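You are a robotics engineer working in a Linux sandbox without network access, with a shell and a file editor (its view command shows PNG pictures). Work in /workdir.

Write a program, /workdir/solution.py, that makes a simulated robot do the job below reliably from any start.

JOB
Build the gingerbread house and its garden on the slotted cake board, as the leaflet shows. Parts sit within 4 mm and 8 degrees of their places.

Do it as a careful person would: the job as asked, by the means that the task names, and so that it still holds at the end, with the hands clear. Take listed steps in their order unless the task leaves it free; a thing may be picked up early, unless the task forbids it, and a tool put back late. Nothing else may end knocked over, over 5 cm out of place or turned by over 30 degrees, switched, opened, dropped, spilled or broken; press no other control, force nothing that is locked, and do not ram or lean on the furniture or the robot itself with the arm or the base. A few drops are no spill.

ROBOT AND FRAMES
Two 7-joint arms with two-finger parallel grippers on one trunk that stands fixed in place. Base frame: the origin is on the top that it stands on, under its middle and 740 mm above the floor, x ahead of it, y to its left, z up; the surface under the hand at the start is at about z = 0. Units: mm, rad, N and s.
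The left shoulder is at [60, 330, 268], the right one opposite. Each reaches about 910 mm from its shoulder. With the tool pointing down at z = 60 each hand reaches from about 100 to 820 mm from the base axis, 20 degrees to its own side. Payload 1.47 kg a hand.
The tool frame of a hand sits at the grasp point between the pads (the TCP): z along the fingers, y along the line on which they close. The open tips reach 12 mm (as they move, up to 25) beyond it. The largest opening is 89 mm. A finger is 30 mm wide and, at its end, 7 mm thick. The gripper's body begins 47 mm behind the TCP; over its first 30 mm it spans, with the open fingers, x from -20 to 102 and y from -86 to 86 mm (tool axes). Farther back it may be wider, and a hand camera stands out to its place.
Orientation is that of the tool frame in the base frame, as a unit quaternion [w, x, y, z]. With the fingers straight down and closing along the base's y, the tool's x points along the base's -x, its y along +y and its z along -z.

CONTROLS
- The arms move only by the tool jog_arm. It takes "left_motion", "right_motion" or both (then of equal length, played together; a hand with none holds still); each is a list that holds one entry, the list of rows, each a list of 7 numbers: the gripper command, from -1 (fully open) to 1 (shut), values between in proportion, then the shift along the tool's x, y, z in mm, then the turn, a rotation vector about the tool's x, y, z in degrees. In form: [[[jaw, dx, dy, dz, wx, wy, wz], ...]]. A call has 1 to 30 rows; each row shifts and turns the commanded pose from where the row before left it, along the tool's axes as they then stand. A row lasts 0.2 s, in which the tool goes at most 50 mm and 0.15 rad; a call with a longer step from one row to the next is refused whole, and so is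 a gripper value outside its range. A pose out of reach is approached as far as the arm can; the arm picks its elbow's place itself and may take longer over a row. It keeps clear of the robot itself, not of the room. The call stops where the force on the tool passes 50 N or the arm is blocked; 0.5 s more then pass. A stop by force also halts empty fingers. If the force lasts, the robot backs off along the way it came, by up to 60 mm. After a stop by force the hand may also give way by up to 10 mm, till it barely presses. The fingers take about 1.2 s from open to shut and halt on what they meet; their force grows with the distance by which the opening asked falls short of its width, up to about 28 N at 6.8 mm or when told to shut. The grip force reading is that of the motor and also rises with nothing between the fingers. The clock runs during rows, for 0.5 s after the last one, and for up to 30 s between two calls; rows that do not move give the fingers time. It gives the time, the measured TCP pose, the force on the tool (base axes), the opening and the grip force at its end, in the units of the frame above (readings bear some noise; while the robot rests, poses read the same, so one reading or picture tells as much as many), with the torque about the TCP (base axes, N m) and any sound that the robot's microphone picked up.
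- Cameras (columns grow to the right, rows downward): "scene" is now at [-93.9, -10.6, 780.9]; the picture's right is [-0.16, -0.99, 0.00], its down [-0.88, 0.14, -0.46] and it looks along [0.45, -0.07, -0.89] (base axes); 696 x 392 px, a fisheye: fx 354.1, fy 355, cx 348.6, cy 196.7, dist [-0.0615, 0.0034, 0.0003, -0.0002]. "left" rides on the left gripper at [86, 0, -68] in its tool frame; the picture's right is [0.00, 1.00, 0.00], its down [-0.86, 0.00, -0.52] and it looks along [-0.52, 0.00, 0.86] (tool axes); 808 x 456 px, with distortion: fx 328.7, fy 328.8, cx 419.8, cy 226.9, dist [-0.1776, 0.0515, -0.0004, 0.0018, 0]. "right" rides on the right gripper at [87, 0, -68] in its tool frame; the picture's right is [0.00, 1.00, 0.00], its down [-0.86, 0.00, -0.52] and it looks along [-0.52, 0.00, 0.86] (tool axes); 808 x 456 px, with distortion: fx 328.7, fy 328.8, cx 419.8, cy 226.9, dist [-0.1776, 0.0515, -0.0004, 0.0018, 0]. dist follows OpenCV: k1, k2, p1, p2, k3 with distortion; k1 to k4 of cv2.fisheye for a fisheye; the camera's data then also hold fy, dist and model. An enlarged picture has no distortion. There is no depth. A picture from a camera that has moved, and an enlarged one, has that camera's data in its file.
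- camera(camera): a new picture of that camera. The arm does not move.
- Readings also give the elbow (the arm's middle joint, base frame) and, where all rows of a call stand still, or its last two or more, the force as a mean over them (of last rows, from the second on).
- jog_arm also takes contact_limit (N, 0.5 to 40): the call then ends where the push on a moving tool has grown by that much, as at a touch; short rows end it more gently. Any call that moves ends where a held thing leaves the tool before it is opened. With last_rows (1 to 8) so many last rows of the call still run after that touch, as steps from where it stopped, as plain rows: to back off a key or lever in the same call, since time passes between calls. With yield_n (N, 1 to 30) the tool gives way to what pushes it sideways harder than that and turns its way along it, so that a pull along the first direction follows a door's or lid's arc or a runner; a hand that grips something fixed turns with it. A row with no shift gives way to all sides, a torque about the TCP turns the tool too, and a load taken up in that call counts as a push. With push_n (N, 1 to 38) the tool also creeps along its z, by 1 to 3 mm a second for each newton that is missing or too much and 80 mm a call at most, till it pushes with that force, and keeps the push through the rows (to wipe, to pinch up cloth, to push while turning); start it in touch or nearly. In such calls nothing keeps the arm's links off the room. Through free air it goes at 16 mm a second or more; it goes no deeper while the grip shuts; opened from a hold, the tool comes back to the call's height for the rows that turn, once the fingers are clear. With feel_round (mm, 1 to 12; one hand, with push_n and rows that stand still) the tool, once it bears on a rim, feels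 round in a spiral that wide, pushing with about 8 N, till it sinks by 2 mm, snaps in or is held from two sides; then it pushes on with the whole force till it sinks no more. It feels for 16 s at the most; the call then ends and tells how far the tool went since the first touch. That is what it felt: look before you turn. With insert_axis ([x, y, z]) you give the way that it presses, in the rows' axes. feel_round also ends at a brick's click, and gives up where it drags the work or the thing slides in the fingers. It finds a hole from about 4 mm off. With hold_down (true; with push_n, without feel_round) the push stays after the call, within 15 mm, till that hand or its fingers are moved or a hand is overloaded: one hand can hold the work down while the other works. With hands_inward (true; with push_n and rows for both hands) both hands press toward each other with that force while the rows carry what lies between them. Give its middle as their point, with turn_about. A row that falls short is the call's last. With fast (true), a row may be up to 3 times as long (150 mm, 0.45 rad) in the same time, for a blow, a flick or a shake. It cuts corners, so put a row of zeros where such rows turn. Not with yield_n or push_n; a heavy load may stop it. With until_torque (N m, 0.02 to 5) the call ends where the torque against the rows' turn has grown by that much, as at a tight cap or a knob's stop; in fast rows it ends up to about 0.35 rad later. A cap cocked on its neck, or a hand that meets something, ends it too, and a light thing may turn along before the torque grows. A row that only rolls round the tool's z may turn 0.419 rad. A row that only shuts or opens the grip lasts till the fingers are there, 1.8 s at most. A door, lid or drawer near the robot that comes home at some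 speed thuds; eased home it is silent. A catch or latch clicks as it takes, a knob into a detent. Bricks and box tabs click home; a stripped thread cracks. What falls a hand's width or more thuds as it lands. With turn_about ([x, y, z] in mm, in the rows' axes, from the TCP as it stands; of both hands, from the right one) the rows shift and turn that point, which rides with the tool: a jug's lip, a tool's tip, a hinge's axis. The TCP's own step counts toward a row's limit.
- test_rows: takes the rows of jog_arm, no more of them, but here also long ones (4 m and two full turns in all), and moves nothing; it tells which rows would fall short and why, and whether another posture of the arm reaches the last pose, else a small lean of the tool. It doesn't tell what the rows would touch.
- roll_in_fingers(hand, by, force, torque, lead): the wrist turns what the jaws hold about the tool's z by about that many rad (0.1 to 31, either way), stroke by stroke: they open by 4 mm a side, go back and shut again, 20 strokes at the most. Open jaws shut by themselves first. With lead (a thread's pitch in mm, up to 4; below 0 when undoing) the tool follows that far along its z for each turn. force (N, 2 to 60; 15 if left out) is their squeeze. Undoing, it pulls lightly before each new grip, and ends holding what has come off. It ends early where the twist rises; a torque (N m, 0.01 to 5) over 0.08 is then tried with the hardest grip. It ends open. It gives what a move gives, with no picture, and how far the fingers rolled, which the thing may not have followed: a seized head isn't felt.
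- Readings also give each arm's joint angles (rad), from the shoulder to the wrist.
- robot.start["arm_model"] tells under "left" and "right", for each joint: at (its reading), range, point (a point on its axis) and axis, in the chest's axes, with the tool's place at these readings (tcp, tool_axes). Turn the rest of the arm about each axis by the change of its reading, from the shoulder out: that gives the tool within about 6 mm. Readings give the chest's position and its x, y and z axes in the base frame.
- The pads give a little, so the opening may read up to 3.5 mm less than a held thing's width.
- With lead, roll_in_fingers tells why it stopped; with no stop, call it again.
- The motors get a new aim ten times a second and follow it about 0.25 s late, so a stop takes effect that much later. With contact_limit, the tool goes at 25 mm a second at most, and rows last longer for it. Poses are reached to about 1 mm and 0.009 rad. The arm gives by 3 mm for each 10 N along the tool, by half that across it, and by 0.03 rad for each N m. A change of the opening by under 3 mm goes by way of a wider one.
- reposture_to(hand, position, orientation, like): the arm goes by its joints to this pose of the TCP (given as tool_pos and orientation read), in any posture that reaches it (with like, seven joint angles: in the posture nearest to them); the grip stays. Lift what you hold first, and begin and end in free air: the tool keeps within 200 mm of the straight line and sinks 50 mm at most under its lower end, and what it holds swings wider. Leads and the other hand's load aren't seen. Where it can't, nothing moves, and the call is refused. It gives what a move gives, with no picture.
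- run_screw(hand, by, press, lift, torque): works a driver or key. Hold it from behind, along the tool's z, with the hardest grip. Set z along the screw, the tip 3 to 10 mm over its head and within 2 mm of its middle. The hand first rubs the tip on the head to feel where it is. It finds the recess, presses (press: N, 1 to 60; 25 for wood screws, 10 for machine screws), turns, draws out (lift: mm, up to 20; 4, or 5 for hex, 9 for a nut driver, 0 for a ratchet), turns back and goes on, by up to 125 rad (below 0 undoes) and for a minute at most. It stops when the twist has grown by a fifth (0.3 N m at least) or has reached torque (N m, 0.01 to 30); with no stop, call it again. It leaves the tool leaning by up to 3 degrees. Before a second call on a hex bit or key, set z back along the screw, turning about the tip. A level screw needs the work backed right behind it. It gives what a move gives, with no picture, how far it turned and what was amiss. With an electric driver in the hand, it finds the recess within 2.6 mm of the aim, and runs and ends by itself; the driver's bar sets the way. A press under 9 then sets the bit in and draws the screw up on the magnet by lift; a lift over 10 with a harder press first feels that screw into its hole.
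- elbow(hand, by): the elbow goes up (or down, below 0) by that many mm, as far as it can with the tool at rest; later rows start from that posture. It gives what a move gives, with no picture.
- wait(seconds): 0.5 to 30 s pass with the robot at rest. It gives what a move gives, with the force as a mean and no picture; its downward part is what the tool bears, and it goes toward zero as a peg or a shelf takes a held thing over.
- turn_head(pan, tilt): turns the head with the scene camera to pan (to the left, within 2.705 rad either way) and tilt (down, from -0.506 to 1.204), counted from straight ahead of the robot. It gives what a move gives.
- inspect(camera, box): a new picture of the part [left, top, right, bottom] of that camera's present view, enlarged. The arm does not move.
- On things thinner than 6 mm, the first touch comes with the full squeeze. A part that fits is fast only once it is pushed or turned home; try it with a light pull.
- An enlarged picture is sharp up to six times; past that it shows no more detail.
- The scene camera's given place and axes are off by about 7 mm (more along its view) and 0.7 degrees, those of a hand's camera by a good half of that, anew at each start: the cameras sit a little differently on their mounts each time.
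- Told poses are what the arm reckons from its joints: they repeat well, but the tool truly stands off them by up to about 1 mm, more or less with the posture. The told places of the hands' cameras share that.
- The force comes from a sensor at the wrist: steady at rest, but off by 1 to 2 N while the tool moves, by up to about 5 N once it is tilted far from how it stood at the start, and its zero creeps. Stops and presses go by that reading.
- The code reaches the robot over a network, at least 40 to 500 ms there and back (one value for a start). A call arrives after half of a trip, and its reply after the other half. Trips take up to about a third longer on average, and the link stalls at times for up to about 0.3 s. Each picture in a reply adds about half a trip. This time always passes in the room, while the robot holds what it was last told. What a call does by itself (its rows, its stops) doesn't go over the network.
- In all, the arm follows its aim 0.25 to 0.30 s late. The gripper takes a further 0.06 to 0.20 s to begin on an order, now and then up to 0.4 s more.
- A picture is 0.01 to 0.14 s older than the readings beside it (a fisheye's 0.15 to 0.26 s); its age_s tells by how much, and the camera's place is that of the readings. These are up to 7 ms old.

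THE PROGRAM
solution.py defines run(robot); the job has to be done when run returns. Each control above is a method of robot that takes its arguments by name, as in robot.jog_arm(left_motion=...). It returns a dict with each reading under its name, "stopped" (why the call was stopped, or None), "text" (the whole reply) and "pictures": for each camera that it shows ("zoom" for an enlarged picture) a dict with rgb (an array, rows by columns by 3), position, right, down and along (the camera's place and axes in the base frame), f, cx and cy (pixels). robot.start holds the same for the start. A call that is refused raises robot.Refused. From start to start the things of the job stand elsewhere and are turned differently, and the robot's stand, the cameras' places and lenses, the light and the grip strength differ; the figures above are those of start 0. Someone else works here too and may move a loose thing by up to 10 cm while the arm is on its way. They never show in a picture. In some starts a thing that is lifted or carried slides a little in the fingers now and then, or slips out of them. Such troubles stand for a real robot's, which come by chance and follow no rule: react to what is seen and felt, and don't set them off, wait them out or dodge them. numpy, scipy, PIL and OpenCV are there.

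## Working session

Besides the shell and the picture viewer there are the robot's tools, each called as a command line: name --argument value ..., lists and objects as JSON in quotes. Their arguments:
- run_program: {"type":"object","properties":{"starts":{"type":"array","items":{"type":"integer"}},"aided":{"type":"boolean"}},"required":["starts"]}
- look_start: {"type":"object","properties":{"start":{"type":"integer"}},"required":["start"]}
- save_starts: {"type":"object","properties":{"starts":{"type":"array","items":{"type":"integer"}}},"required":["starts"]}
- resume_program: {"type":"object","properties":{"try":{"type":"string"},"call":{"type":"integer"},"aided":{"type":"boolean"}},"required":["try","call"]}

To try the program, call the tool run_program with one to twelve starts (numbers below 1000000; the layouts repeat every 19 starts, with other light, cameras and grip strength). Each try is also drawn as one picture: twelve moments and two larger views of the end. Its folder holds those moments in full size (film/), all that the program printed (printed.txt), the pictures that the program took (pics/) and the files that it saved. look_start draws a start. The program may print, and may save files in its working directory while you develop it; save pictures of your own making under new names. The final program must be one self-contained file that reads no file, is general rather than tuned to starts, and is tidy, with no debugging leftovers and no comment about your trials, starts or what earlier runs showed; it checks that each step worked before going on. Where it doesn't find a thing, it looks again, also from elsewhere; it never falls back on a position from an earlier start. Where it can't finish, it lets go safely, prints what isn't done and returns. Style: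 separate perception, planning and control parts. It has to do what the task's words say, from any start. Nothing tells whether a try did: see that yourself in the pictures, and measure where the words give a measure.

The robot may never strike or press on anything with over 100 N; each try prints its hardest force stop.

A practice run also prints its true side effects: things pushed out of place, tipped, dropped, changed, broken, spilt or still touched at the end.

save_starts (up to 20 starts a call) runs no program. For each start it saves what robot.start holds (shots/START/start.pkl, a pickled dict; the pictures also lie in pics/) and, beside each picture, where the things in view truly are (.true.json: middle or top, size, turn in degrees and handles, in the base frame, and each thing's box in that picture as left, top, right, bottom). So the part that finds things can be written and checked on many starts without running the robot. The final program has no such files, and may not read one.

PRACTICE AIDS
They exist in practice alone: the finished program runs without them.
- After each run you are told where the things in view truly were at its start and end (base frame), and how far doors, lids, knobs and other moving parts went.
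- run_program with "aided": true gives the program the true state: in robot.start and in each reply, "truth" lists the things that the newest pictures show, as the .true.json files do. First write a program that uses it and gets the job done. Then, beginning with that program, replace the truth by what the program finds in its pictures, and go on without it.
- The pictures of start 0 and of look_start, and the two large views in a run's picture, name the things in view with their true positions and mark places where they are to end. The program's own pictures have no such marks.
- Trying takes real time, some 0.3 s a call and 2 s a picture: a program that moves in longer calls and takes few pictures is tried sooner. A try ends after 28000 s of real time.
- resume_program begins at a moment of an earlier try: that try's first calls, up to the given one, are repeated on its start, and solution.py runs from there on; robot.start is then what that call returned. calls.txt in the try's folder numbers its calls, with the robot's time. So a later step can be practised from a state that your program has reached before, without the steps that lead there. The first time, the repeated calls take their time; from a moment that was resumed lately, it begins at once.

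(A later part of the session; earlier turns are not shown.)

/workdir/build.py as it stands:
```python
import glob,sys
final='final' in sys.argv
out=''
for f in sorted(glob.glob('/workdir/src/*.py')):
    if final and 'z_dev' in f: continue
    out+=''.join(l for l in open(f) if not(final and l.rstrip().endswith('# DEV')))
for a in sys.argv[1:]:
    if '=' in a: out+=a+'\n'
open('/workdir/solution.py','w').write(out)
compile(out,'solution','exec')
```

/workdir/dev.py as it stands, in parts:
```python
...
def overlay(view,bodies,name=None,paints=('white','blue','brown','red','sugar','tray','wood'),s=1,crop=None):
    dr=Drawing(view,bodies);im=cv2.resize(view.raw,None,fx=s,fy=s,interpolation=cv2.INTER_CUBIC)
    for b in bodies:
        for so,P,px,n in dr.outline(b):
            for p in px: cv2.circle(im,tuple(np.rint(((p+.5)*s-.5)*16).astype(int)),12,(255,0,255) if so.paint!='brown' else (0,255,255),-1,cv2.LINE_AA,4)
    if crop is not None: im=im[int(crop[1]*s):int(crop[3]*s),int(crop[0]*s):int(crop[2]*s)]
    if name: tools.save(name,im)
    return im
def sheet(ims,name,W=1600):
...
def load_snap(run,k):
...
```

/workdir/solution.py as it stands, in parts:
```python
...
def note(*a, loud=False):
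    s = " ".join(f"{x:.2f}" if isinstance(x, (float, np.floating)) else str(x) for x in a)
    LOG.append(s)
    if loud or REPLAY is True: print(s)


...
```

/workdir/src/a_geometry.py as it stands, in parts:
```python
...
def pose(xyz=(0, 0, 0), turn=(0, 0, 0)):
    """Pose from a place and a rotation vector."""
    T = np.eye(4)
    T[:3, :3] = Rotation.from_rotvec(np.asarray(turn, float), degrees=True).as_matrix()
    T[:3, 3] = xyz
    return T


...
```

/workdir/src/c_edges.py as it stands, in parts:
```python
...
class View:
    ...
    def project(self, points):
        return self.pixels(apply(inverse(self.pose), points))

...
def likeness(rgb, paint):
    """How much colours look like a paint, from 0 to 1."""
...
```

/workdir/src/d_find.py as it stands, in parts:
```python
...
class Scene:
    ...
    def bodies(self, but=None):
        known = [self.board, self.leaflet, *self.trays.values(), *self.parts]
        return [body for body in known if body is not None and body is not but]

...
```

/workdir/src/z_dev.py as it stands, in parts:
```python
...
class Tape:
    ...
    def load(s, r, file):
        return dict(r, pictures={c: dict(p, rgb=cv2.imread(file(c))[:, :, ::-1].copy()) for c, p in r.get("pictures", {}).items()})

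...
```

```bash
cd /workdir; for s in 108 112; do echo "#### $s"; grep "^gumdrop" runs/023_start$s/log.txt | head -4; awk -v pat="yellow" '/^=====/{on=($0~pat)} on' runs/023_start$s/log.txt | grep -v "^travel.*None$\|^fits\|^elbow\|^settle" | cut -c1-170; done; echo "#### 107"; grep -B4 -A8 RETRY runs/023_start107/log.txt | cut -c1-170
```

```text
#### 108
gumdrop red gumdrop [568. 201.] 1.26 3.00
gumdrop green gumdrop [295. 378.] 1.22 3.00
gumdrop yellow gumdrop [637. 420.] 0.72 2.00
gumdrop purple gumdrop [337. 351.] 1.19 3.00
===== yellow gumdrop 654.80
plan left grip [-0.    0.   29.59  0.   -0.    0.  ] open 35.50 cost 13.34
pre#87 [-5.28 -0.81 -0.03 -0.   -0.    0.  ] agree [(0.2, 40)] 
RETRY it is not where it was
gumdrop yellow gumdrop [631. 420.] 0.67 2.00
plan left grip [-0.    0.   29.59  0.   -0.    0.  ] open 35.50 cost 17.41
pre#89 [-0.13  3.45 -0.   -0.    0.    0.  ] agree [(0.13, 39)] 
RETRY it is not where it was
gumdrop yellow gumdrop [631. 420.] 0.78 2.00
plan left grip [-0.    0.   29.59  0.   -0.    0.  ] open 35.50 cost 28.23
pre#91 [ 0.26  4.31 -0.   -0.    0.    0.  ] agree [(0.11, 39)] 
RETRY it is not where it was
gumdrop yellow gumdrop [640. 417.] 0.85 3.00
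plan left grip [-0.    0.   29.59  0.   -0.    0.  ] open 35.50 cost 8.67
pre#93 [-2.41 -2.88 -0.01  0.   -0.   -0.  ] agree [(0.22, 39)] 
RETRY it is not where it was
gumdrop yellow gumdrop [631. 420.] 0.66 2.00
plan left grip [-0.    0.   29.59  0.   -0.    0.  ] open 35.50 cost 17.99
pre#95 [-0.13  4.28 -0.   -0.    0.    0.  ] agree [(0.13, 39)] 
cpu 80.49 calls 451 shots 218
#### 112
gumdrop red gumdrop [583. 144.] 1.24 3.00
gumdrop green gumdrop [631.  48.] 1.35 3.00
gumdrop yellow gumdrop [373. 393.] 0.70 2.00
gumdrop purple gumdrop [649. 234.] 1.29 3.00
===== yellow gumdrop 662.40
plan left grip [-0.    0.   29.59  0.   -0.    0.  ] open 35.50 cost 5.65
pre#86 [ 1.31 -1.98  0.01  0.    0.    0.  ] agree [(0.17, 46)] 
RETRY it is not where it was
gumdrop yellow gumdrop [373. 393.] 0.61 2.00
plan left grip [-0.    0.   29.59  0.   -0.    0.  ] open 35.50 cost 5.65
pre#88 [ 0.47 -2.36  0.    0.    0.    0.  ] agree [(0.15, 46)] 
RETRY it is not where it was
gumdrop yellow gumdrop [373. 393.] 0.60 2.00
plan left grip [-0.    0.   29.59  0.   -0.    0.  ] open 35.50 cost 5.65
pre#90 [-0.07 -2.94  0.    0.    0.    0.  ] agree [(0.15, 46)] 
RETRY it is not where it was
gumdrop yellow gumdrop [373. 390.] 0.93 3.00
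plan left grip [-0.    0.   29.59  0.   -0.    0.  ] open 35.50 cost 5.65
pre#92 [ 1.59 -2.82  0.01  0.    0.    0.  ] agree [(0.15, 46)] 
RETRY it is not where it was
gumdrop yellow gumdrop [373. 393.] 0.61 2.00
plan left grip [-0.    0.   29.59  0.   -0.    0.  ] open 35.50 cost 5.65
pre#94 [ 0.83 -3.7   0.01  0.    0.    0.  ] agree [(0.17, 46)] 
cpu 77.13 calls 449 shots 215
#### 107
travel left [529.69 409.28 100.3 ] 270.22 miss [ 0.51 -0.98  0.7 ] 0.35 stretch 408.12 elbow [178.0, 289.0, 537.8] None
elbow ([0.654, 0.295, -0.843, 2.183, 0.314, 0.78, 1.18], [178.0, 289.0, 537.8]) [0.41, 0.239, -0.59, 2.189, 0.192, 0.757, 1.269] [174.1, 312.1, 541.9] (np.float64(0.57445
travel right [651.1  -33.75 301.77] -270.00 miss [ 0.1  -0.15 -0.57] 0.19 stretch 621.02 elbow [256.9, -240.0, 472.0] None
pre#71 [1.33 0.71 0.01 0.09 0.01 0.1 ] agree [(0.29, 72)] truth-est [-3.4  1.   0.3] yaw -0.3 tilt 0
RETRY it is not where it was
travel right [ 601.77 -147.66  328.05] -180.00 miss [-0.47  0.86  0.25] 0.28 stretch 502.18 elbow [128.1, -302.9, 556.9] None
travel left [601.77 292.34 328.05] 180.00 miss [ 0.13  0.76 -0.65] 0.42 stretch 474.10 elbow [102.0, 331.2, 563.1] None
settle [558.28 354.7 ] 1.31 0.56 from [559.9 355.4]
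settle [ 569.53 -221.95] -0.09 0.61 from [ 564.11 -221.41]
candidate [525.05 403.     4.3 ] 90 1.25
candidate [525.05 415.     4.3 ] 90 0.95
candidate [525.05 409.     4.3 ] 108 0.49
  guess 0.95 [525.5  408.84  22.38] -89.17
```

```bash
cd /workdir && cat > t7.py <<'EOF'
from dev import *
ims=[]
for run,k,paint in [('023_start108',87,'yellow'),('023_start112',86,'yellow'),('023_start107',71,'brown')]:
    sc,vs,tag=load_snap(run,k);v=vs[0];kind=tag.split(' ',1)[1]
    T=[v.pose@h.pose for h in v.arms]
    p=min([p for p in sc.parts if p.name==kind],key=lambda p:min(np.linalg.norm(p.middle-t[:3,3]) for t in T))
    u=v.project(p.middle).astype(int);L=likeness(v.rgb,paint)
    c=np.s_[max(0,u[1]-120):u[1]+120,u[0]-120:u[0]+120]
    o=overlay(v,sc.bodies())
    ims+=[cv2.resize(np.hstack([o[c],np.repeat((L[c]*255).astype(np.uint8)[...,None],3,2)]),None,fx=1.6,fy=1.6,interpolation=1)]
    if paint=='yellow':
        for dy in range(-24,30,6):
            c=v.rgb[u[1]+dy,u[0]];l=np.log(c+6);print(dy,c,'r-g %.2f g-b %.2f'%(l[0]-l[1],l[1]-l[2]))
sheet(ims,'s',1600)
EOF
python3 t7.py; grep -h mounts runs/023*/log.txt | sed 's/.*\] \(\[[^]]*\] \[[^]]*\] \[[^]]*\]\)$/\1/'; grep -h "^settle" runs/023_start107/log.txt
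```

```text
-24 [129.7   96.14  54.97] r-g 0.28 g-b 0.52
-18 [105.3   75.92  38.13] r-g 0.31 g-b 0.62
-12 [97.64 70.33 36.61] r-g 0.31 g-b 0.58
-6 [101.06  76.67  41.71] r-g 0.26 g-b 0.55
0 [106.45  81.42  49.16] r-g 0.25 g-b 0.46
6 [107.53  80.83  48.69] r-g 0.27 g-b 0.46
12 [120.01  90.17  57.74] r-g 0.27 g-b 0.41
18 [134.13 102.53  70.45] r-g 0.26 g-b 0.35
24 [139.36 107.72  75.69] r-g 0.25 g-b 0.33
-24 [183.65 138.83  90.12] r-g 0.27 g-b 0.41
-18 [170.38 128.97  84.36] r-g 0.27 g-b 0.40
-12 [160.15 121.06  72.62] r-g 0.27 g-b 0.48
-6 [155.86 113.22  33.43] r-g 0.31 g-b 1.11
0 [174.43 129.44  42.18] r-g 0.29 g-b 1.03
6 [191.98 144.8   57.53] r-g 0.27 g-b 0.86
12 [210.86 163.03  82.57] r-g 0.25 g-b 0.65
18 [216.24 170.28 120.45] r-g 0.23 g-b 0.33
24 [218.16 171.94 125.51] r-g 0.23 g-b 0.30
[0.93 1.   1.03] [1. 1. 1.] [0.91 1.   1.04]
[1.05 1.   0.99] [1.04 1.   0.97] [0.97 1.   1.03]
[0.93 1.   1.05] [0.99 1.   1.  ] [0.95 1.   1.03]
[0.99 1.   1.01] [1.03 1.   1.01] [0.98 1.   1.  ]
[0.93 1.   1.05] [0.98 1.   1.02] [0.98 1.   1.01]
[0.96 1.   1.05] [0.95 1.   1.03] [0.99 1.   1.  ]
[1.01 1.   0.98] [1.01 1.   0.98] [0.99 1.   0.99]
[0.96 1.   1.  ] [0.95 1.   1.01] [0.99 1.   1.01]
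settle [559.9 355.4] 0.22 0.72 from [0. 0.]
settle [ 564.11 -221.41] -0.02 0.83 from [0. 0.]
settle [558.28 354.7 ] 1.31 0.56 from [559.9 355.4]
settle [ 569.53 -221.95] -0.09 0.61 from [ 564.11 -221.41]
```

View /workdir/v/s.png

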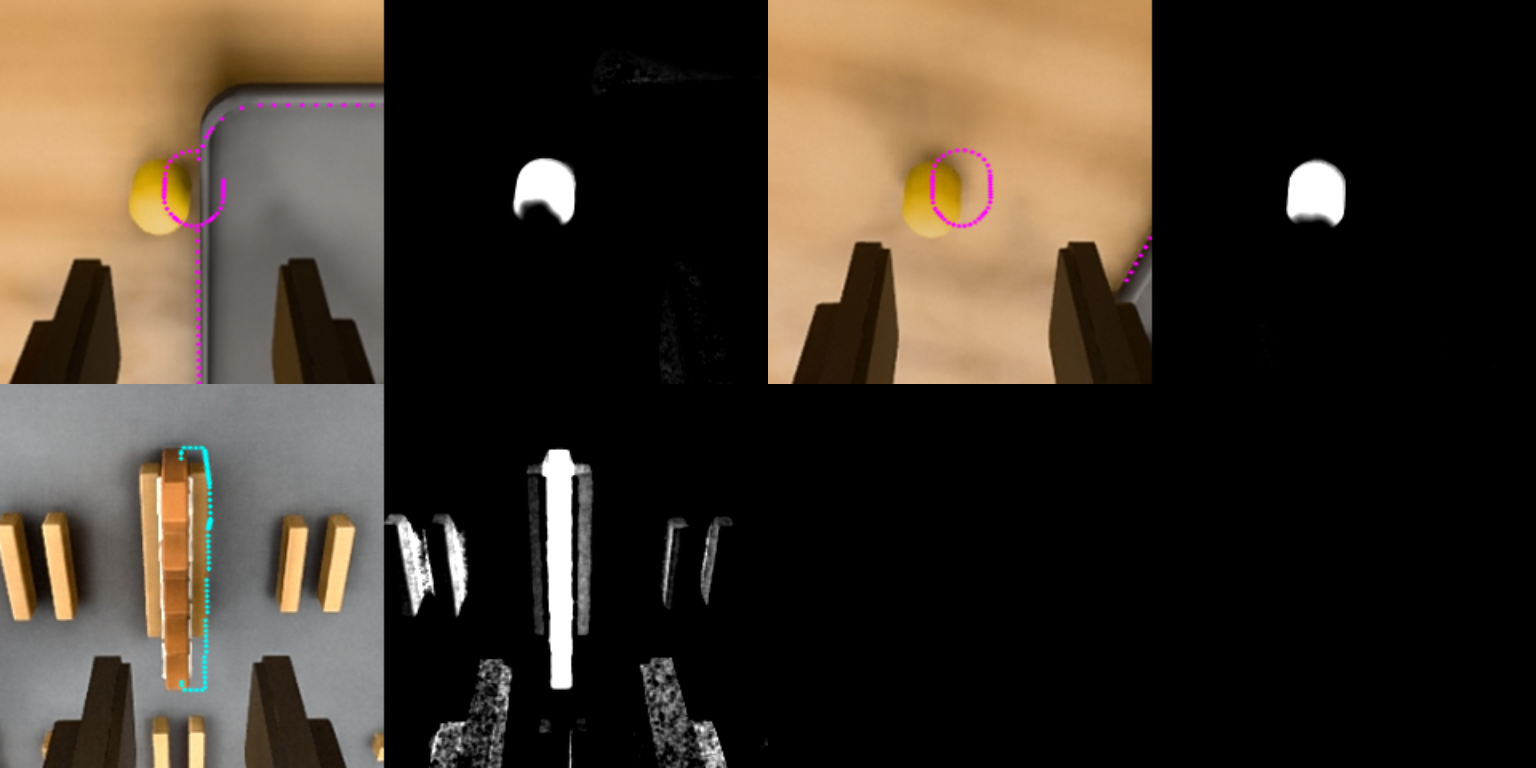

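```bash
cd /workdir && grep -h "^=====\|^pre\|^down\|^grip\|HEARD\|BOARD" runs/023_start107/log.txt | sed -n '18,85p' | cut -c1-150; python3 - <<'EOF'
import pickle,numpy as np
d=pickle.load(open('/workdir/runs/023_start107/tape.pkl','rb'))
last={}
for i,(n,kw,r) in enumerate(d['tape']):
    for t in r.get('truth') or []:
        if 'fence' in t['name'] and t['centre'][1]>380 and r.get('pictures'):
            c=(tuple(np.round(t['centre'],1)),t['yaw'])
            if last.get('f')!=c: print(i,r['time'],t['name'],c, r['left_tool_pos'])
            last['f']=c
EOF
```

```text
down None [-0.48  0.44  0.06] [-0.1 -0.2  0.1]
pre#17 [ 0.42 -0.23 -0.12  0.04  0.01  0.02] agree [(0.87, 112)] truth-est [-1.   0.1 -0.2] yaw -0.0 tilt 0
grip 5.90 6.80 4.50 [-0.1 -0.3 -0.2]
===== heart 186.70
pre#21 [ 0.93 -0.36 -0.03  0.53 -0.02  0.29] agree [(0.88, 70)] truth-est [0.9 0.5 0.2] yaw -0.5 tilt 0
down None [-0.12  0.06 -0.07] [-0.2 -0.2 -0.2]
pre#22 [-1.43 -0.01 -0.01  0.02  0.    0.  ] agree [(0.77, 42)] truth-est [ 0.9 -1.   0.2] yaw -0.5 tilt 0
grip 6.10 6.80 1.80 [ 0.4 -0.1 -0.3]
===== door 223.50
pre#26 [-0.86 -0.27  0.01  0.07  0.03 -0.76] agree [(0.86, 45)] truth-est [-0.4  0.4 -0.2] yaw 0.5 tilt 0
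down None [-0.39 -0.31 -0.55] [ 0.1 -0.2 -0.1]
pre#27 [-0.11 -0.55  0.14 -0.01  0.    0.  ] agree [(0.62, 85)] truth-est [-0.9  0.5 -0.3] yaw 0.5 tilt 0
grip 6.20 6.80 3.10 [ 0.1 -0.4 -0.3]
===== roof panel 257.90
pre#31 [ 0.59  0.12 -0.44 -0.68  0.12 -0.04] agree [(0.98, 205)] truth-est [-1.5 -0.3  0.6] yaw 0.1 tilt 0
down None [ 0.09 -0.56 -0.14] [ 0.3  0.3 -0.5]
pre#32 [ 0.01  0.05 -0.11  0.04  0.01 -0.  ] agree [(0.98, 205)] truth-est [-1.5 -0.3  0.7] yaw 0.1 tilt 0
grip 17.20 19.60 4.20 [ 0.4  0.2 -0.1]
===== roof panel 296.40
pre#36 [ 1.18 -0.06 -0.67  0.04  0.08 -0.02] agree [(0.93, 199)] truth-est [-0.9 -0.6  0.9] yaw 0.0 tilt 0
down None [-0.47 -0.55 -0.73] [-0.2 -0.3 -0.3]
pre#37 [ 0.17  0.14 -0.23 -0.   -0.01  0.01] agree [(0.89, 178)] truth-est [-0.7 -0.5  1.1] yaw 0.0 tilt 0
grip 17.20 19.20 5.00 [-0.1 -0.2 -0.2]
===== peppermint stick 329.00
pre#41 [ 1.48 -1.76 -0.05  0.    0.11  0.04] agree [(0.96, 143)] truth-est [1.9 0.8 0.1] yaw -3.3 tilt 90
down None [-0.24 -0.21 -0.6 ] [0.  0.  0.1]
pre#42 [-0.13  0.27 -0.08 -0.    0.01  0.  ] agree [(0.81, 144)] truth-est [1.6 0.7 0.1] yaw -3.3 tilt 90
grip 10.00 11.60 3.90 [ 1.6 -0.5  0.8]
===== tree foot 363.10
pre#46 [-0.61  0.37 -0.02  0.28 -0.    0.4 ] agree [(0.96, 83)] truth-est [-1.9  0.5 -0.3] yaw -0.6 tilt 0
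down None [-0.11  0.21 -0.18] [ 0.8 -0.7 -0.1]
pre#47 [-0.11  0.06 -0.03 -0.02 -0.    0.01] agree [(0.89, 75)] truth-est [-1.8  0.6 -0.3] yaw -0.6 tilt 0
grip 6.10 6.80 2.80 [-0.1 -0.4 -0.2]
===== tree foot 397.50
pre#51 [ 0.4  -2.27 -0.06  0.21 -0.02  0.49] agree [(0.97, 126)] truth-est [ 1.7  0.3 -0.2] yaw -0.7 tilt 0
down None [-0.54 -0.94  0.42] [ 0.4 -0.5 -0.2]
pre#52 [-0.12 -0.   -0.06 -0.01 -0.01  0.01] agree [(0.92, 83)] truth-est [ 1.7  0.2 -0.2] yaw -0.7 tilt 0
grip 6.10 7.20 3.00 [ 0.8 -0.4  0. ]
===== tree top 438.00
pre#56 [-0.79  0.81  0.    0.33  0.04  0.02] agree [(0.85, 72)] truth-est [-1.5  0.8 -0.2] yaw -0.2 tilt 0
down None [ 0.36  0.81 -0.4 ] [ 0.8 -0.7  0.3]
pre#57 [-0.32  0.07  0.07 -0.04  0.    0.01] agree [(0.79, 78)] truth-est [-1.4  1.2 -0.3] yaw -0.3 tilt 0
grip 6.10 6.80 1.90 [ 0.3 -0.8  0.6]
===== tree top 475.10
pre#61 [ 1.15 -3.38 -0.03  0.03  0.01  1.62] agree [(0.86, 115)] truth-est [ 1.7  0.2 -0.2] yaw -1.8 tilt 0
down None [ 0.41 -0.26  1.62] [ 0.2 -0.7  0.1]
pre#62 [-0.28  0.06 -0.   -0.01  0.    0.01] agree [(0.81, 79)] truth-est [ 1.6 -0.  -0.2] yaw -1.8 tilt 0
grip 6.10 6.80 2.60 [ 0.9 -0.7  0. ]
===== fence 516.70
pre#66 [-0.81  1.5  -0.05  0.56 -0.01  0.49] agree [(0.92, 77)] truth-est [-1.8  0.5  0.4] yaw 0.3 tilt 0
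down None [-0.4   0.33  0.07] [ 0.4 -0.2  0.2]
pre#67 [ 0.53  0.24  0.01 -0.01 -0.    0.04] agree [(0.71, 63)] truth-est [-1.5  0.   0.3] yaw 0.3 tilt 0
grip 6.10 6.80 3.70 [ 0.5 -0.3  0.2]
===== fence 551.20
pre#71 [1.33 0.71 0.01 0.09 0.01 0.1 ] agree [(0.29, 72)] truth-est [-3.4  1.   0.3] yaw -0.3 tilt 0
pre#73 [ 0.78  0.01 -0.02  0.25 -0.01  0.05] agree [(0.91, 126)] truth-est [1.6 0.9 0.6] yaw -0.9 tilt 0
down None [ 0.12 -0.33  0.13] [ 0.3 -0.6  0.5]
pre#74 [-0.2  -0.02 -0.01 -0.01 -0.    0.01] agree [(0.84, 77)] truth-est [1.6 0.7 0.6] yaw -0.9 tilt 0
grip 6.10 6.10 21.10 [ 0.2 -0.4  0.5]
===== red gumdrop 614.60
pre#78 [-0.24  0.37  0.02 -0.    0.    0.  ] agree [(0.79, 46)] 
down None [0.35 0.57 0.99] [ 0.6 -0.6  0.7]
pre#79 [ 0.14  0.02  0.08 -0.    0.    0.  ] agree [(0.75, 46)] 
grip 14.80 16.70 4.20 [ 0.9 -0.4  0.4]
===== green gumdrop 648.80
pre#83 [-0.07 -2.51  0.06 -0.    0.   -0.  ] agree [(0.92, 46)] 
down None [ 0.31 -0.22 -0.13] [ 0.5 -0.5  0.2]
pre#84 [ 0.03  0.06  0.14 -0.    0.   -0.  ] agree [(0.93, 50)] 
0 0.0 gingerbread fence ((np.float64(530.0), np.float64(409.0), np.float64(23.0)), 90.0) [372.9, 273.4, 304.8]Traceback (most recent call last):
  File "<stdin>", line 8, in <module>
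KeyError: 'time'
```

```bash
cd /workdir && python3 - <<'EOF'
import glob,collections,numpy as np
R=collections.defaultdict(list)
for run in sorted(glob.glob('runs/019*')+glob.glob('runs/02[23]*')):
    kind=None
    for l in open(run+'/log.txt'):
        if l.startswith('====='): kind=l[6:].rsplit(' ',1)[0]
        if l.startswith('grip'):
            a=[float(x) for x in l.split()[1:4]];R[kind].append(a)
            if a[2]>7 or a[2]<1.5: print(run,kind,l.strip())
for k,a in R.items():
    a=np.array(a);print(k,len(a),np.percentile(a[:,2],[0,10,50,90,100]))
EOF
grep -A14 "^grip 6.10 6.10" runs/023_start107/log.txt | cut -c1-170; grep -h "^mounts\|^board" runs/023_start107/log.txt; grep -il "broke\|crack\|snap" runs/*/printed.txt runs/*/log.txt 2>/dev/null
```

```text
runs/019_start1 window gable grip 5.80 6.00 21.80 [-0.3 -0.2  0.1]
runs/019_start10 window gable grip 5.80 6.50 15.90 [0.2 0.1 0.1]
runs/019_start10 door gable grip 5.80 6.50 15.50 [ 0.3 -0.2  0.3]
runs/019_start10 side wall grip 5.90 6.50 16.20 [ 0.1 -0.1  0.4]
runs/019_start10 side wall grip 5.90 6.50 16.90 [ 0.1 -0.1  0.2]
runs/019_start10 heart grip 6.10 6.50 15.10 [0.  0.2 0.2]
runs/019_start10 peppermint stick grip 10.00 11.60 7.30 [-0.3  0.   0.2]
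runs/019_start10 tree foot grip 6.00 6.50 16.30 [-0.2  0.   0.1]
runs/019_start10 tree top grip 6.10 7.10 0.60 [-0.1  0.   0.1]
runs/019_start2 heart grip 6.10 6.60 1.30 [ 0.6 -0.1  0.2]
runs/019_start2 tree foot grip 6.10 7.30 1.00 [ 0.9  0.1 -0.2]
runs/019_start3 tree foot grip 6.10 7.00 1.20 [0.2 0.1 0.2]
runs/019_start6 roof panel grip 17.20 17.60 0.00 [0.3 0.  0. ]
runs/019_start6 roof panel grip 17.10 17.60 0.00 [0.3 0.2 0.1]
runs/019_start6 roof panel grip 17.00 16.40 0.10 [0.2 0.1 0.2]
runs/019_start6 roof panel grip 16.90 16.40 0.10 [0.3 0.1 0.1]
runs/019_start6 roof panel grip 16.80 16.40 0.10 [0.2 0.2 0.1]
runs/019_start6 roof panel grip 16.70 16.40 0.10 [0.2 0.1 0.1]
runs/019_start6 roof panel grip 16.60 16.40 0.10 [0.2 0.2 0.1]
runs/019_start6 roof panel grip 16.50 16.40 0.10 [ 0.2 -0.1  0.2]
runs/019_start6 peppermint stick grip 10.00 11.10 10.00 [-0.2  0.   0.1]
runs/019_start6 tree foot grip 6.10 6.30 20.50 [-0.5  0.3  0.5]
runs/019_start7 heart grip 6.10 7.20 0.10 [ 0.  -0.4 -0.1]
runs/019_start7 heart grip 6.00 6.80 1.30 [ 0.  -0.4 -0.1]
runs/019_start9 window gable grip 5.80 6.30 22.70 [-0.3  0.   0. ]
runs/019_start9 door gable grip 5.80 6.30 23.00 [-0.4  0.3 -0.3]
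runs/019_start9 tree foot grip 6.10 7.00 1.20 [-0.5 -0.2 -0.2]
runs/022_start1 window gable grip 5.80 6.00 22.40 [0.  0.1 0. ]
runs/022_start1 door grip 6.20 7.10 0.10 [ 0.4 -0.1  0. ]
runs/022_start10 window gable grip 5.80 6.50 15.90 [0.1 0.  0.2]
runs/022_start10 door gable grip 5.80 6.50 16.30 [ 0.4 -0.1  0.3]
runs/022_start10 side wall grip 5.90 6.50 15.70 [ 0.  -0.2  0.2]
runs/022_start10 side wall grip 5.90 6.50 16.30 [0.1 0.1 0.3]
runs/022_start10 door grip 6.20 6.80 15.30 [-0.8 -0.2 -0.4]
runs/022_start10 tree foot grip 6.10 7.10 0.80 [0.2 0.2 0.5]
runs/022_start6 heart grip 6.10 7.10 0.30 [-0.1  0.1  0.4]
runs/022_start6 roof panel grip 17.20 19.10 8.00 [0.3 0.  0. ]
runs/022_start6 roof panel grip 17.20 19.10 8.10 [0.3 0.1 0. ]
runs/022_start6 peppermint stick grip 10.00 11.10 10.80 [-0.5 -0.2  0.3]
runs/022_start8 window gable grip 5.80 6.50 22.30 [-1.2  0.1  0.2]
runs/022_start8 door gable grip 5.80 6.50 24.00 [-0.3  0.3 -0.3]
runs/022_start8 side wall grip 5.90 6.00 23.00 [-0.2  0.  -0.2]
runs/023_start100 window gable grip 5.80 6.00 22.00 [-0.1  0.7 -0.2]
runs/023_start106 heart grip 6.10 7.10 0.10 [ 0.  -0.2  0.2]
runs/023_start106 tree foot grip 6.10 7.10 1.10 [ 0.  -0.2  0.3]
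runs/023_start107 fence grip 6.10 6.10 21.10 [ 0.2 -0.4  0.5]
runs/023_start108 peppermint stick grip 10.00 11.30 9.80 [-0.2  0.   0.2]
runs/023_start108 tree foot grip 6.10 7.20 0.10 [-0.2  0.1 -0.1]
runs/023_start108 tree foot grip 6.00 6.00 22.10 [-0.3  0.   0. ]
runs/023_start109 tree foot grip 6.10 7.10 1.20 [-0.6  0.3  0.1]
runs/023_start110 window gable grip 5.80 6.10 21.60 [-0.1 -0.2  0.1]
runs/023_start110 heart grip 6.10 6.50 21.50 [ 0.  -0.3  0. ]
runs/023_start110 tree foot grip 6.10 6.10 21.80 [0.5 0.1 0.4]
runs/023_start112 heart grip 6.10 6.70 1.20 [ 0.1  0.1 -0.3]
runs/023_start112 tree foot grip 6.10 7.00 0.80 [-0.8  0.1  0.3]
runs/023_start113 window gable grip 5.80 5.90 22.50 [ 0.3 -0.3  0.3]
runs/023_start113 door gable grip 5.80 6.30 21.80 [-0.1  0.  -0.1]
runs/023_start113 side wall grip 5.90 6.30 22.20 [ 0.3 -0.2  0.1]
runs/023_start113 side wall grip 5.90 6.30 22.80 [0.4 0.  0.2]
runs/023_start113 roof panel grip 17.20 19.10 7.80 [ 0.4 -0.6  0.2]
runs/023_start113 roof panel grip 17.20 19.10 8.30 [ 0.5 -0.5  0.2]
runs/023_start113 peppermint stick grip 10.00 11.20 9.00 [-0.1 -0.6  0.3]
window gable 20 [ 2.9   3.09  4.7  22.41 22.7 ]
door gable 19 [ 1.9   2.72  3.8  22.04 24.  ]
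side wall 38 [ 2.2   3.2   3.75 16.48 23.  ]
heart 25 [ 0.1   0.66  2.5   3.88 21.5 ]
door 20 [ 0.1   1.6   3.3   4.41 15.3 ]
roof panel 44 [0.   0.1  5.3  6.87 8.3 ]
peppermint stick 19 [ 2.8   3.4   4.4   9.84 10.8 ]
tree foot 48 [ 0.1   1.17  2.8   4.35 22.1 ]
tree top 41 [0.6 1.6 2.6 3.3 3.6]
fence 38 [ 2.    2.98  3.7   4.03 21.1 ]
red gumdrop 18 [3.3  4.02 4.7  5.15 5.6 ]
green gumdrop 17 [4.  4.5 5.4 5.7 5.9]
yellow gumdrop 14 [3.1  3.42 5.35 6.24 6.4 ]
purple gumdrop 13 [3.2  4.24 5.4  6.36 6.7 ]
grip 6.10 6.10 21.10 [ 0.2 -0.4  0.5]
travel left [651.11 163.24  88.54] 87.99 miss [ 0.49  0.66 -0.74] 0.32 stretch 542.41 elbow [270.1, 279.0, 472.8] None
fits 0.68 drift [-0.66  1.12  0.14 -0.06 -0.03  0.01] w 6.10 21.20
  guess 0.89 [652.16 164.73  64.52] 88.11
held#75 [ 0.33 -1.71  0.   -0.3   0.29 -0.1 ] agree [(0.68, 57), (0.96, 114), (0.83, 24)] truth-est [-1.2 -0.7  0.5] yaw -0.1 tilt 0
lower None [-0.1   0.75 -0.48] [ 0.7 -2.7  0.8] w 6.10
fits 0.56 drift [-0.81  1.01 -0.1  -0.06 -0.03  0.04] w 6.10 20.90
  guess 0.72 [650.84 163.41  30.46] 87.46
  guess 0.74 [650.86 163.42  30.44] 87.46
  guess 0.45 [650.02 162.4   12.9 ] 87.59
held#76 [-0.36  0.58 -0.2   0.58  0.03 -0.62] agree [(0.58, 49), (0.9, 44), (0.23, 7)] truth-est [-0.8 -0.4  0.5] yaw 0.5 tilt 0
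fits 0.62 drift [-0.61  1.15 -0.14 -0.08 -0.03 -0.  ] w 16.00 0.00
placed#77 [ 0.19  0.67 -0.26  0.74  0.04  0.14] agree [(0.83, 116), (0.94, 95), (0.9, 94)] truth-est [-0.7 -0.1  0.9] yaw -0.1 tilt 0
===== red gumdrop 614.60
plan left grip [-2.14  0.   30.28  0.   -5.    0.  ] open 35.50 cost 5.51
board [551.87  72.34] -2.01 [0.86 0.8  0.96 0.93 0.91 0.93 0.97 0.93]
mounts [  1.77  -4.44 -13.12   0.02  -0.29  -0.49] [ 2.96  1.81 -2.58  0.15  0.11 -0.21] [-4.13 -3.39 10.2   0.07  0.33 -0.06] [0.93 1.   1.05] [0.99 1.   1.  ] [0.95 1.   1.03]
```

```bash
cd /workdir && ls runs/023_start107 runs/023_start107/film; grep -rIl "broke\|crack\|snapp\|crush\|dent" runs --include=*.txt --include=*.json 2>/dev/null | head; ls *.md *.txt 2>/dev/null; python3 - <<'EOF'
import pickle,glob,re,collections
C=collections.Counter()
for f in sorted(glob.glob('/workdir/runs/*/tape.pkl')):
    try: d=pickle.load(open(f,'rb'))
    except Exception: continue
    t=d['tape'] if isinstance(d,dict) else d
    for n,kw,r in t:
        for l in (r.get('text') or '').split('\n'):
            if re.search('heard|sound|crack|snap',l): C[f.split('/')[3],l[:100]]+=1
for k,v in C.items(): print(k,v)
EOF
```

```text
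runs/023_start107:
calls.txt
film
film.png
log.txt
pics
printed.txt
solution.py
tape.pkl

runs/023_start107/film:
00_0s.png
01_21s.png
02_65s.png
03_90s.png
04_130s.png
05_169s.png
06_245s.png
07_305s.png
08_432s.png
09_537s.png
10_711s.png
11_773s.png
o0.txt
o1.txt
('010_start0', 'heard: crash') 1
```

```bash
cd /workdir && python3 - <<'EOF'
import pickle,re
d=pickle.load(open('/workdir/runs/010_start0/tape.pkl','rb'))
t=d['tape'] if isinstance(d,dict) else d
for i,(n,kw,r) in enumerate(t):
    if 'heard' in (r.get('text') or ''):
        for j in range(i-3,i+2):
            n,kw,r=t[j];print(j,n,str(kw)[:150],r.get('left_width'),r.get('left_grip_force'),r.get('left_tool_pos'),r.get('stopped'))
EOF
grep -B8 -A3 -i "heard" runs/010_start0/log.txt | cut -c1-150; cat runs/023_start107/film/o0.txt | head -5
```

```text
128 camera {'camera': 'left'} None None None None
129 jog_arm {'left_motion': [[[0.437570303712036, 3.326916434154782, 0.46500015513117887, 26.81201332763394, -0.3866229851900895, 0.01891145845318329, 0.442188050 24.8 0.1 [523.8, 301.2, 84.2] None
130 jog_arm {'left_motion': [[[0.437570303712036, 0.4007192689203407, -0.034133331816519785, 4.5991162296995824, 4.057410762243783e-12, 4.762840011321102e-11, -9. 24.8 0.0 [523.2, 301.3, 56.9] None
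131 jog_arm {'left_motion': [[[0.8830146231721034, 0.0, 0.0, 0.0, 0.0, 0.0, 0.0]]]} 5.6 20.8 [523.4, 301.2, 56.9] None
132 camera {'camera': 'left'} None None None None
lower None [ 0.27 -0.59  0.89] [0.6 2.4 0.1] w 6.30
placed#19 [-0.54  0.46  0.09  0.36  0.82 -0.07] agree [(0.9, 39), (0.96, 72), (0.95, 39)] truth-est [0.4 0.1 0.4] yaw -0.3 tilt 0
===== door 182.30
plan left grip [-2.11  0.   52.11  0.   -5.    0.  ] open 25 cost 4.81
travel right [ 520.27 -121.66  301.77] -270.00 miss 2.35 0.34 stretch 487.58 elbow [115.1, -310.9, 560.0] None
travel left [524.88 303.08 111.11] 89.93 miss 1.38 0.39 stretch 401.55 elbow [153.0, 283.9, 547.0] None
pre#20 [-0.99  0.84  0.    0.42  0.02 -0.41] agree [(0.91, 47)] truth-est [ 0.8  0.8 -0.2] yaw 0.5 tilt 0
down None [-1.21 -0.8   0.49] [0.1 0.  0.3]
HEARD heard: crash call 131
grip 5.60 20.80 [ 0.1 -0.2  0.1]
TROUBLE door the fingers closed on nothing
===== roof panel 196.70cat: runs/023_start107/film/o0.txt: No such file or directory
```

```bash
cd /workdir && cat > t10.py <<'EOF'
import pickle,glob,numpy as np
rows=[];free=[]
for f in sorted(glob.glob('/workdir/runs/0[12]*/tape.pkl')):
    try: d=pickle.load(open(f,'rb'))
    except Exception: continue
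    t=d['tape'] if isinstance(d,dict) else d
    w={s:t[0][2][s+'_width'] for s in('left','right')};asked={s:88.9 for s in w}
    for i,(n,kw,r) in enumerate(t):
        if n=='jog_arm':
            for s in w:
                if s+'_motion' in kw:
                    a=(1-kw[s+'_motion'][0][0][0])/2*88.9
                    if abs(a-asked[s])>.01:
                        r2=t[i+1][2] if i+1<len(t) and t[i+1][0]=='wait' else r
                        (rows if a<7 else free).append((f.split('/')[3],s,round(asked[s],1),w[s],round(a,1),r2[s+'_width'],r2[s+'_grip_force'],round(r['time']-last,1)))
                    asked[s]=a
        if 'time' in r and r.get('left_width') is not None:
            last=r['time']
            for s in w: w[s]=r[s+'_width']
pickle.dump((rows,free),open('grips.pkl','wb'))
import collections
for run in ('022_start10','023_start108','023_start110','023_start107'):
    print(run)
    for x in rows:
        if x[0]==run: print('  ',x[1:])
C=collections.Counter((x[2] if x[2]>80 else 'less' if x[2]<x[4] else 'more',x[4],x[5]) for x in free if x[0][:3]>='019' and x[6]<.6 and x[4] in(25,16,17))
for k in sorted(C,key=str): print(k,C[k])
EOF
python3 t10.py
```

```text
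022_start10
   ('right', 25.0, 24.8, 5.8, 6.5, 15.9, 2.3)
   ('right', 25.0, 24.8, 5.8, 6.5, 16.3, 2.2)
   ('right', 25.0, 24.8, 5.9, 6.5, 15.7, 2.1)
   ('right', 25.0, 24.8, 5.9, 6.5, 16.3, 2.1)
   ('left', 25.0, 24.8, 6.1, 6.8, 2.2, 2.1)
   ('left', 25.0, 25.2, 6.2, 6.8, 15.3, 2.2)
   ('left', 25.0, 25.2, 6.1, 7.1, 0.8, 2.1)
   ('left', 25.0, 24.8, 6.0, 6.8, 3.6, 2.0)
   ('left', 17.0, 16.3, 6.1, 6.8, 3.2, 1.9)
   ('left', 25.0, 24.8, 6.1, 6.8, 1.8, 2.2)
   ('left', 25.0, 24.8, 6.1, 6.8, 2.4, 2.1)
   ('left', 25.0, 24.8, 6.1, 6.8, 2.7, 2.1)
   ('left', 25.0, 24.8, 6.1, 6.8, 2.2, 2.1)
023_start108
   ('right', 25.0, 24.5, 5.8, 6.7, 3.6, 2.1)
   ('right', 25.0, 24.5, 5.8, 6.7, 4.3, 2.3)
   ('right', 25.0, 24.5, 5.9, 6.7, 4.0, 2.3)
   ('right', 25.0, 24.5, 5.9, 6.7, 3.6, 2.0)
   ('left', 25.0, 24.7, 6.1, 6.7, 3.4, 2.1)
   ('left', 25.0, 24.5, 6.2, 7.2, 4.1, 2.1)
   ('left', 17.0, 16.3, 6.1, 7.2, 0.1, 1.9)
   ('left', 17.0, 17.3, 6.0, 6.0, 22.1, 1.7)
   ('left', 25.0, 24.7, 6.1, 7.2, 3.2, 2.3)
   ('left', 25.0, 24.7, 6.1, 6.7, 2.2, 2.3)
   ('left', 25.0, 24.7, 6.1, 6.7, 3.1, 2.1)
   ('left', 25.0, 24.5, 6.1, 6.7, 3.2, 2.3)
   ('left', 25.0, 24.5, 6.1, 6.7, 4.3, 2.0)
023_start110
   ('right', 25.0, 25.2, 5.8, 6.1, 21.6, 1.7)
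   ('right', 25.0, 24.8, 5.8, 6.8, 2.0, 1.5)
   ('right', 25.0, 24.8, 5.9, 6.8, 3.2, 1.7)
   ('right', 25.0, 24.5, 5.9, 6.8, 4.1, 1.5)
   ('left', 25.0, 25.2, 6.1, 6.5, 21.5, 1.5)
   ('left', 25.0, 24.8, 6.2, 7.2, 2.9, 1.5)
   ('left', 17.0, 17.3, 6.1, 6.1, 21.8, 1.7)
   ('left', 25.0, 24.8, 6.1, 6.8, 3.3, 1.5)
   ('left', 25.0, 24.8, 6.1, 6.8, 2.0, 1.5)
   ('left', 25.0, 24.8, 6.1, 6.8, 3.4, 1.5)
   ('left', 25.0, 24.5, 6.1, 6.8, 3.8, 1.5)
   ('left', 25.0, 24.5, 6.1, 6.8, 3.8, 1.9)
023_start107
   ('right', 25.0, 25.6, 5.8, 6.8, 4.7, 2.3)
   ('right', 25.0, 24.3, 5.8, 6.8, 3.7, 2.2)
   ('right', 25.0, 24.3, 5.9, 6.8, 3.5, 2.1)
   ('right', 25.0, 24.3, 5.9, 6.8, 4.5, 2.1)
   ('left', 25.0, 25.3, 6.1, 6.8, 1.8, 2.1)
   ('left', 25.0, 24.9, 6.2, 6.8, 3.1, 2.2)
   ('left', 17.0, 16.7, 6.1, 6.8, 2.8, 2.1)
   ('left', 25.0, 24.9, 6.1, 7.2, 3.0, 2.2)
   ('left', 25.0, 24.9, 6.1, 6.8, 1.9, 2.2)
   ('left', 25.0, 24.9, 6.1, 6.8, 2.6, 2.1)
   ('left', 25.0, 24.3, 6.1, 6.8, 3.7, 2.1)
   ('left', 25.0, 25.3, 6.1, 6.1, 21.1, 2.3)
('less', 16.0, 15.5) 62
('less', 16.0, 15.6) 94
('less', 16.0, 15.7) 10
('less', 16.0, 15.8) 9
('less', 16.0, 15.9) 8
('less', 16.0, 16.0) 33
('less', 16.0, 16.1) 10
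('less', 16.0, 16.3) 1
('less', 17.0, 16.3) 1
('less', 17.0, 16.6) 1
('less', 17.0, 16.8) 4
('less', 17.0, 17.3) 1
('less', 25.0, 24.3) 5
('less', 25.0, 24.4) 42
('less', 25.0, 24.5) 23
('less', 25.0, 24.7) 3
('less', 25.0, 24.8) 100
('less', 25.0, 24.9) 10
('less', 25.0, 25.2) 9
('less', 25.0, 25.3) 1
('more', 16.0, 15.7) 1
('more', 17.0, 16.3) 1
('more', 17.0, 16.4) 2
('more', 17.0, 16.5) 1
('more', 17.0, 16.7) 1
('more', 17.0, 16.8) 1
('more', 17.0, 17.0) 1
('more', 17.0, 17.2) 3
('more', 17.0, 17.3) 1
(88.9, 25.0, 24.4) 3
(88.9, 25.0, 24.5) 4
(88.9, 25.0, 24.7) 2
(88.9, 25.0, 24.8) 17
(88.9, 25.0, 24.9) 2
(88.9, 25.0, 25.2) 9
(88.9, 25.0, 25.3) 3
(88.9, 25.0, 25.5) 1
(88.9, 25.0, 25.6) 3
```

```bash
cd /workdir && python3 - <<'EOF'
import pickle,collections
rows,free=pickle.load(open('grips.pkl','rb'))
C=collections.defaultdict(list)
for x in rows:
    C[x[4],x[3]].append(x[6])
for k in sorted(C):
    if k[0]>=5.0: print(k,' '.join('%.0f'%v if v>7 else '%.1f'%v for v in sorted(C[k]))[:150])
EOF
ls *.py; grep -l "def run" *.py
```

```text
(5.2, 24.8) 21
(5.5, 24.4) 3.7 4.0
(5.5, 24.5) 3.1 4.1
(5.5, 24.8) 3.0 3.1 3.3 3.4 3.5 3.5
(5.5, 25.0) 2.5
(5.5, 25.2) 5.1
(5.6, 24.8) 2.2
(5.6, 25.2) 5.2 22
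(5.8, 24.3) 3.7 4.4
(5.8, 24.4) 3.8 3.8 4.1 4.3
(5.8, 24.5) 3.6 4.0 4.1 4.3
(5.8, 24.8) 1.9 2.0 2.9 2.9 3.0 3.0 3.1 3.1 3.1 3.3 3.3 3.3 3.4 3.6 3.6 3.7 16 16 16 16 22 22 22 23 23 24
(5.8, 24.9) 3.0 3.1
(5.8, 25.2) 4.3 4.7 22 22 22 22 22 23
(5.8, 25.3) 5.0 22
(5.8, 25.6) 4.7
(5.9, 24.3) 3.5 4.0 4.1 4.5
(5.9, 24.4) 3.4 3.5 3.5 3.6 3.6 3.7 3.7 3.8 3.8 3.8 3.8 3.9 3.9 4.0 4.0 4.1
(5.9, 24.5) 3.2 3.5 3.5 3.5 3.5 3.6 3.7 4.0 4.1 4.4
(5.9, 24.8) 2.1 2.2 2.3 2.8 3.2 3.2 3.3 3.5 16 16 16 17 22 22 23 23 23
(5.9, 24.9) 2.8
(6.0, 16.6) 2.7
(6.0, 16.8) 2.4 2.8 3.2
(6.0, 17.3) 22
(6.0, 24.8) 1.5 1.8 2.1 2.5 2.7 2.8 3.0 3.1 3.1 3.3 3.6 16
(6.0, 25.0) 2.3 2.3
(6.0, 25.2) 1.3 2.3
(6.1, 16.3) 0.1 3.2
(6.1, 16.4) 4.7
(6.1, 16.5) 4.2
(6.1, 16.7) 2.8
(6.1, 16.8) 2.1 3.7
(6.1, 17.0) 0.8
(6.1, 17.2) 1.1 1.2 1.5
(6.1, 17.3) 22
(6.1, 24.3) 0.1 3.7 3.9 4.0
(6.1, 24.4) 0.1 2.6 2.9 3.1 3.2 3.2 3.2 3.3 3.3 3.4 3.4 3.5 3.5 3.6 3.7 3.7 3.7 3.8 3.8 3.8 3.8 3.8 3.9 3.9 3.9 4.1 4.5 4.5 20
(6.1, 24.5) 0.1 3.1 3.2 3.3 3.3 3.5 3.6 3.8 3.8 3.8 3.8 3.9 3.9 4.0 4.0 4.3 15 22 28
(6.1, 24.7) 2.2 3.1 3.2 3.4
(6.1, 24.8) 1.3 1.5 1.5 1.6 1.6 1.8 1.9 1.9 2.0 2.0 2.0 2.0 2.0 2.1 2.1 2.1 2.2 2.2 2.2 2.3 2.4 2.4 2.4 2.4 2.5 2.5 2.6 2.7 2.7 2.7 2.7 2.7 2.8 2.8 2.8 2.8 2.9 2.
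(6.1, 24.9) 1.9 2.0 2.5 2.5 2.6 2.6 3.0
(6.1, 25.0) 1.9 3.1 3.5
(6.1, 25.2) 0.6 0.8 1.0 1.2 1.2 1.2 1.2 1.5 1.6 1.6 1.9 1.9 22
(6.1, 25.3) 1.0 1.7 1.8 21
(6.1, 25.6) 0.3
(6.2, 24.4) 3.9 4.4
(6.2, 24.5) 0.1 4.1
(6.2, 24.8) 1.6 2.6 2.6 2.7 2.9 3.2 3.2 3.4 3.6 3.6 3.8 3.8 3.9 4.2 4.5
(6.2, 24.9) 3.1 3.9
(6.2, 25.0) 3.7
(6.2, 25.2) 15
build.py
dev.py
e1.py
ed.py
exp1.py
exp2.py
exp3.py
explib.py
geo1.py
geo10.py
geo11.py
geo2.py
geo3.py
geo4.py
geo5.py
geo6.py
geo7.py
geo8.py
geo9.py
solution.py
st.py
st2.py
t1.py
t10.py
t2.py
t3.py
t4.py
t5.py
t6.py
t7.py
t8.py
t9.py
tools.py
exp1.py
exp2.py
exp3.py
solution.py
```

```bash
cd /workdir && python3 build.py && cat >> solution.py <<'EOF'

def _run(robot):
    J=lambda w:[float(np.clip(1-2*w/88.9,-1,1)),0,0,0,0,0,0]
    def go(ws):
        r=robot.jog_arm(left_motion=[[J(w) for w in ws]],right_motion=[[J(w) for w in ws]])
        return r['left_width'],r['right_width'],r['left_grip_force'],r['time']
    for w0 in (25,12):
        for a in np.arange(5.0,8.3,.2):
            note('step',w0,round(a,1),go([w0]),go([a]))
    for k in range(6):
        for d in (.25,.5,1.):
            note('ramp',d,6+k*.2,go([12]),go(list(np.arange(6+k*.2,11.9,d)[::-1])))
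    note('small',go([12]),*[go([w]) for w in (8,7.6,7.2,6.8,6.4,6.0)])
    for w in np.arange(16,20,.25): note('open',w,go([7]),go([w]),go([7]))
EOF
```

```text
(no output)
```

run_program --starts '[10]' --aided true

```text
start 10: the program ran to its end; ended at 280 s after 159 calls; force stops 0; side effects: none; picture: runs/024_start10/film.png
truly, at the start (base frame, mm): slotted cake board middle [580.0, -25.0, 12.0], turned 91.0 degrees; gingerbread door gable middle [481.0, -304.0, 56.0], turned 90.0 degrees; gingerbread window gable middle [436.0, -304.0, 56.0], turned 90.0 degrees; gingerbread side wall middle [526.0, -360.0, 34.0], turned 90.0 degrees; gingerbread roof panel middle [627.0, -359.0, 15.0], turned 90.0 degrees; gingerbread tree foot middle [485.0, 205.0, 35.0], turned 90.0 degrees; gingerbread tree top middle [440.0, 205.0, 43.0], turned 90.0 degrees; gingerbread fence middle [530.0, 201.0, 23.0], turned 90.0 degrees; gingerbread side wall middle [526.0, -248.0, 34.0], turned 90.0 degrees; gingerbread roof panel middle [627.0, -247.0, 15.0], turned 90.0 degrees; gingerbread tree foot middle [485.0, 305.0, 35.0], turned 90.0 degrees; gingerbread tree top middle [440.0, 305.0, 43.0], turned 90.0 degrees; gingerbread fence middle [530.0, 309.0, 23.0], turned 90.0 degrees; gingerbread door middle [575.0, 205.0, 28.0], turned 90.0 degrees; gingerbread heart middle [575.0, 305.0, 27.0], turned 90.0 degrees; peppermint stick middle [623.0, 255.0, 17.0], turned 0.0 degrees
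truly, at the end (base frame, mm): slotted cake board middle [580.0, -25.0, 12.0], turned 91.0 degrees; gingerbread door gable middle [481.0, -304.0, 56.0], turned 90.0 degrees; gingerbread window gable middle [436.0, -304.0, 56.0], turned 90.0 degrees; gingerbread side wall middle [526.0, -360.0, 34.0], turned 90.0 degrees; gingerbread roof panel middle [627.0, -359.0, 15.0], turned 90.0 degrees; gingerbread tree foot middle [485.0, 205.0, 35.0], turned 90.0 degrees; gingerbread tree top middle [440.0, 205.0, 43.0], turned 90.0 degrees; gingerbread fence middle [530.0, 201.0, 23.0], turned 90.0 degrees; gingerbread side wall middle [526.0, -248.0, 34.0], turned 90.0 degrees; gingerbread roof panel middle [627.0, -247.0, 15.0], turned 90.0 degrees; gingerbread tree foot middle [485.0, 305.0, 35.0], turned 90.0 degrees; gingerbread tree top middle [440.0, 305.0, 43.0], turned 90.0 degrees; gingerbread fence middle [530.0, 309.0, 23.0], turned 90.0 degrees; gingerbread door middle [575.0, 205.0, 28.0], turned 90.0 degrees; gingerbread heart middle [575.0, 305.0, 27.0], turned 90.0 degrees; peppermint stick middle [623.0, 255.0, 17.0], turned 0.0 degrees
```

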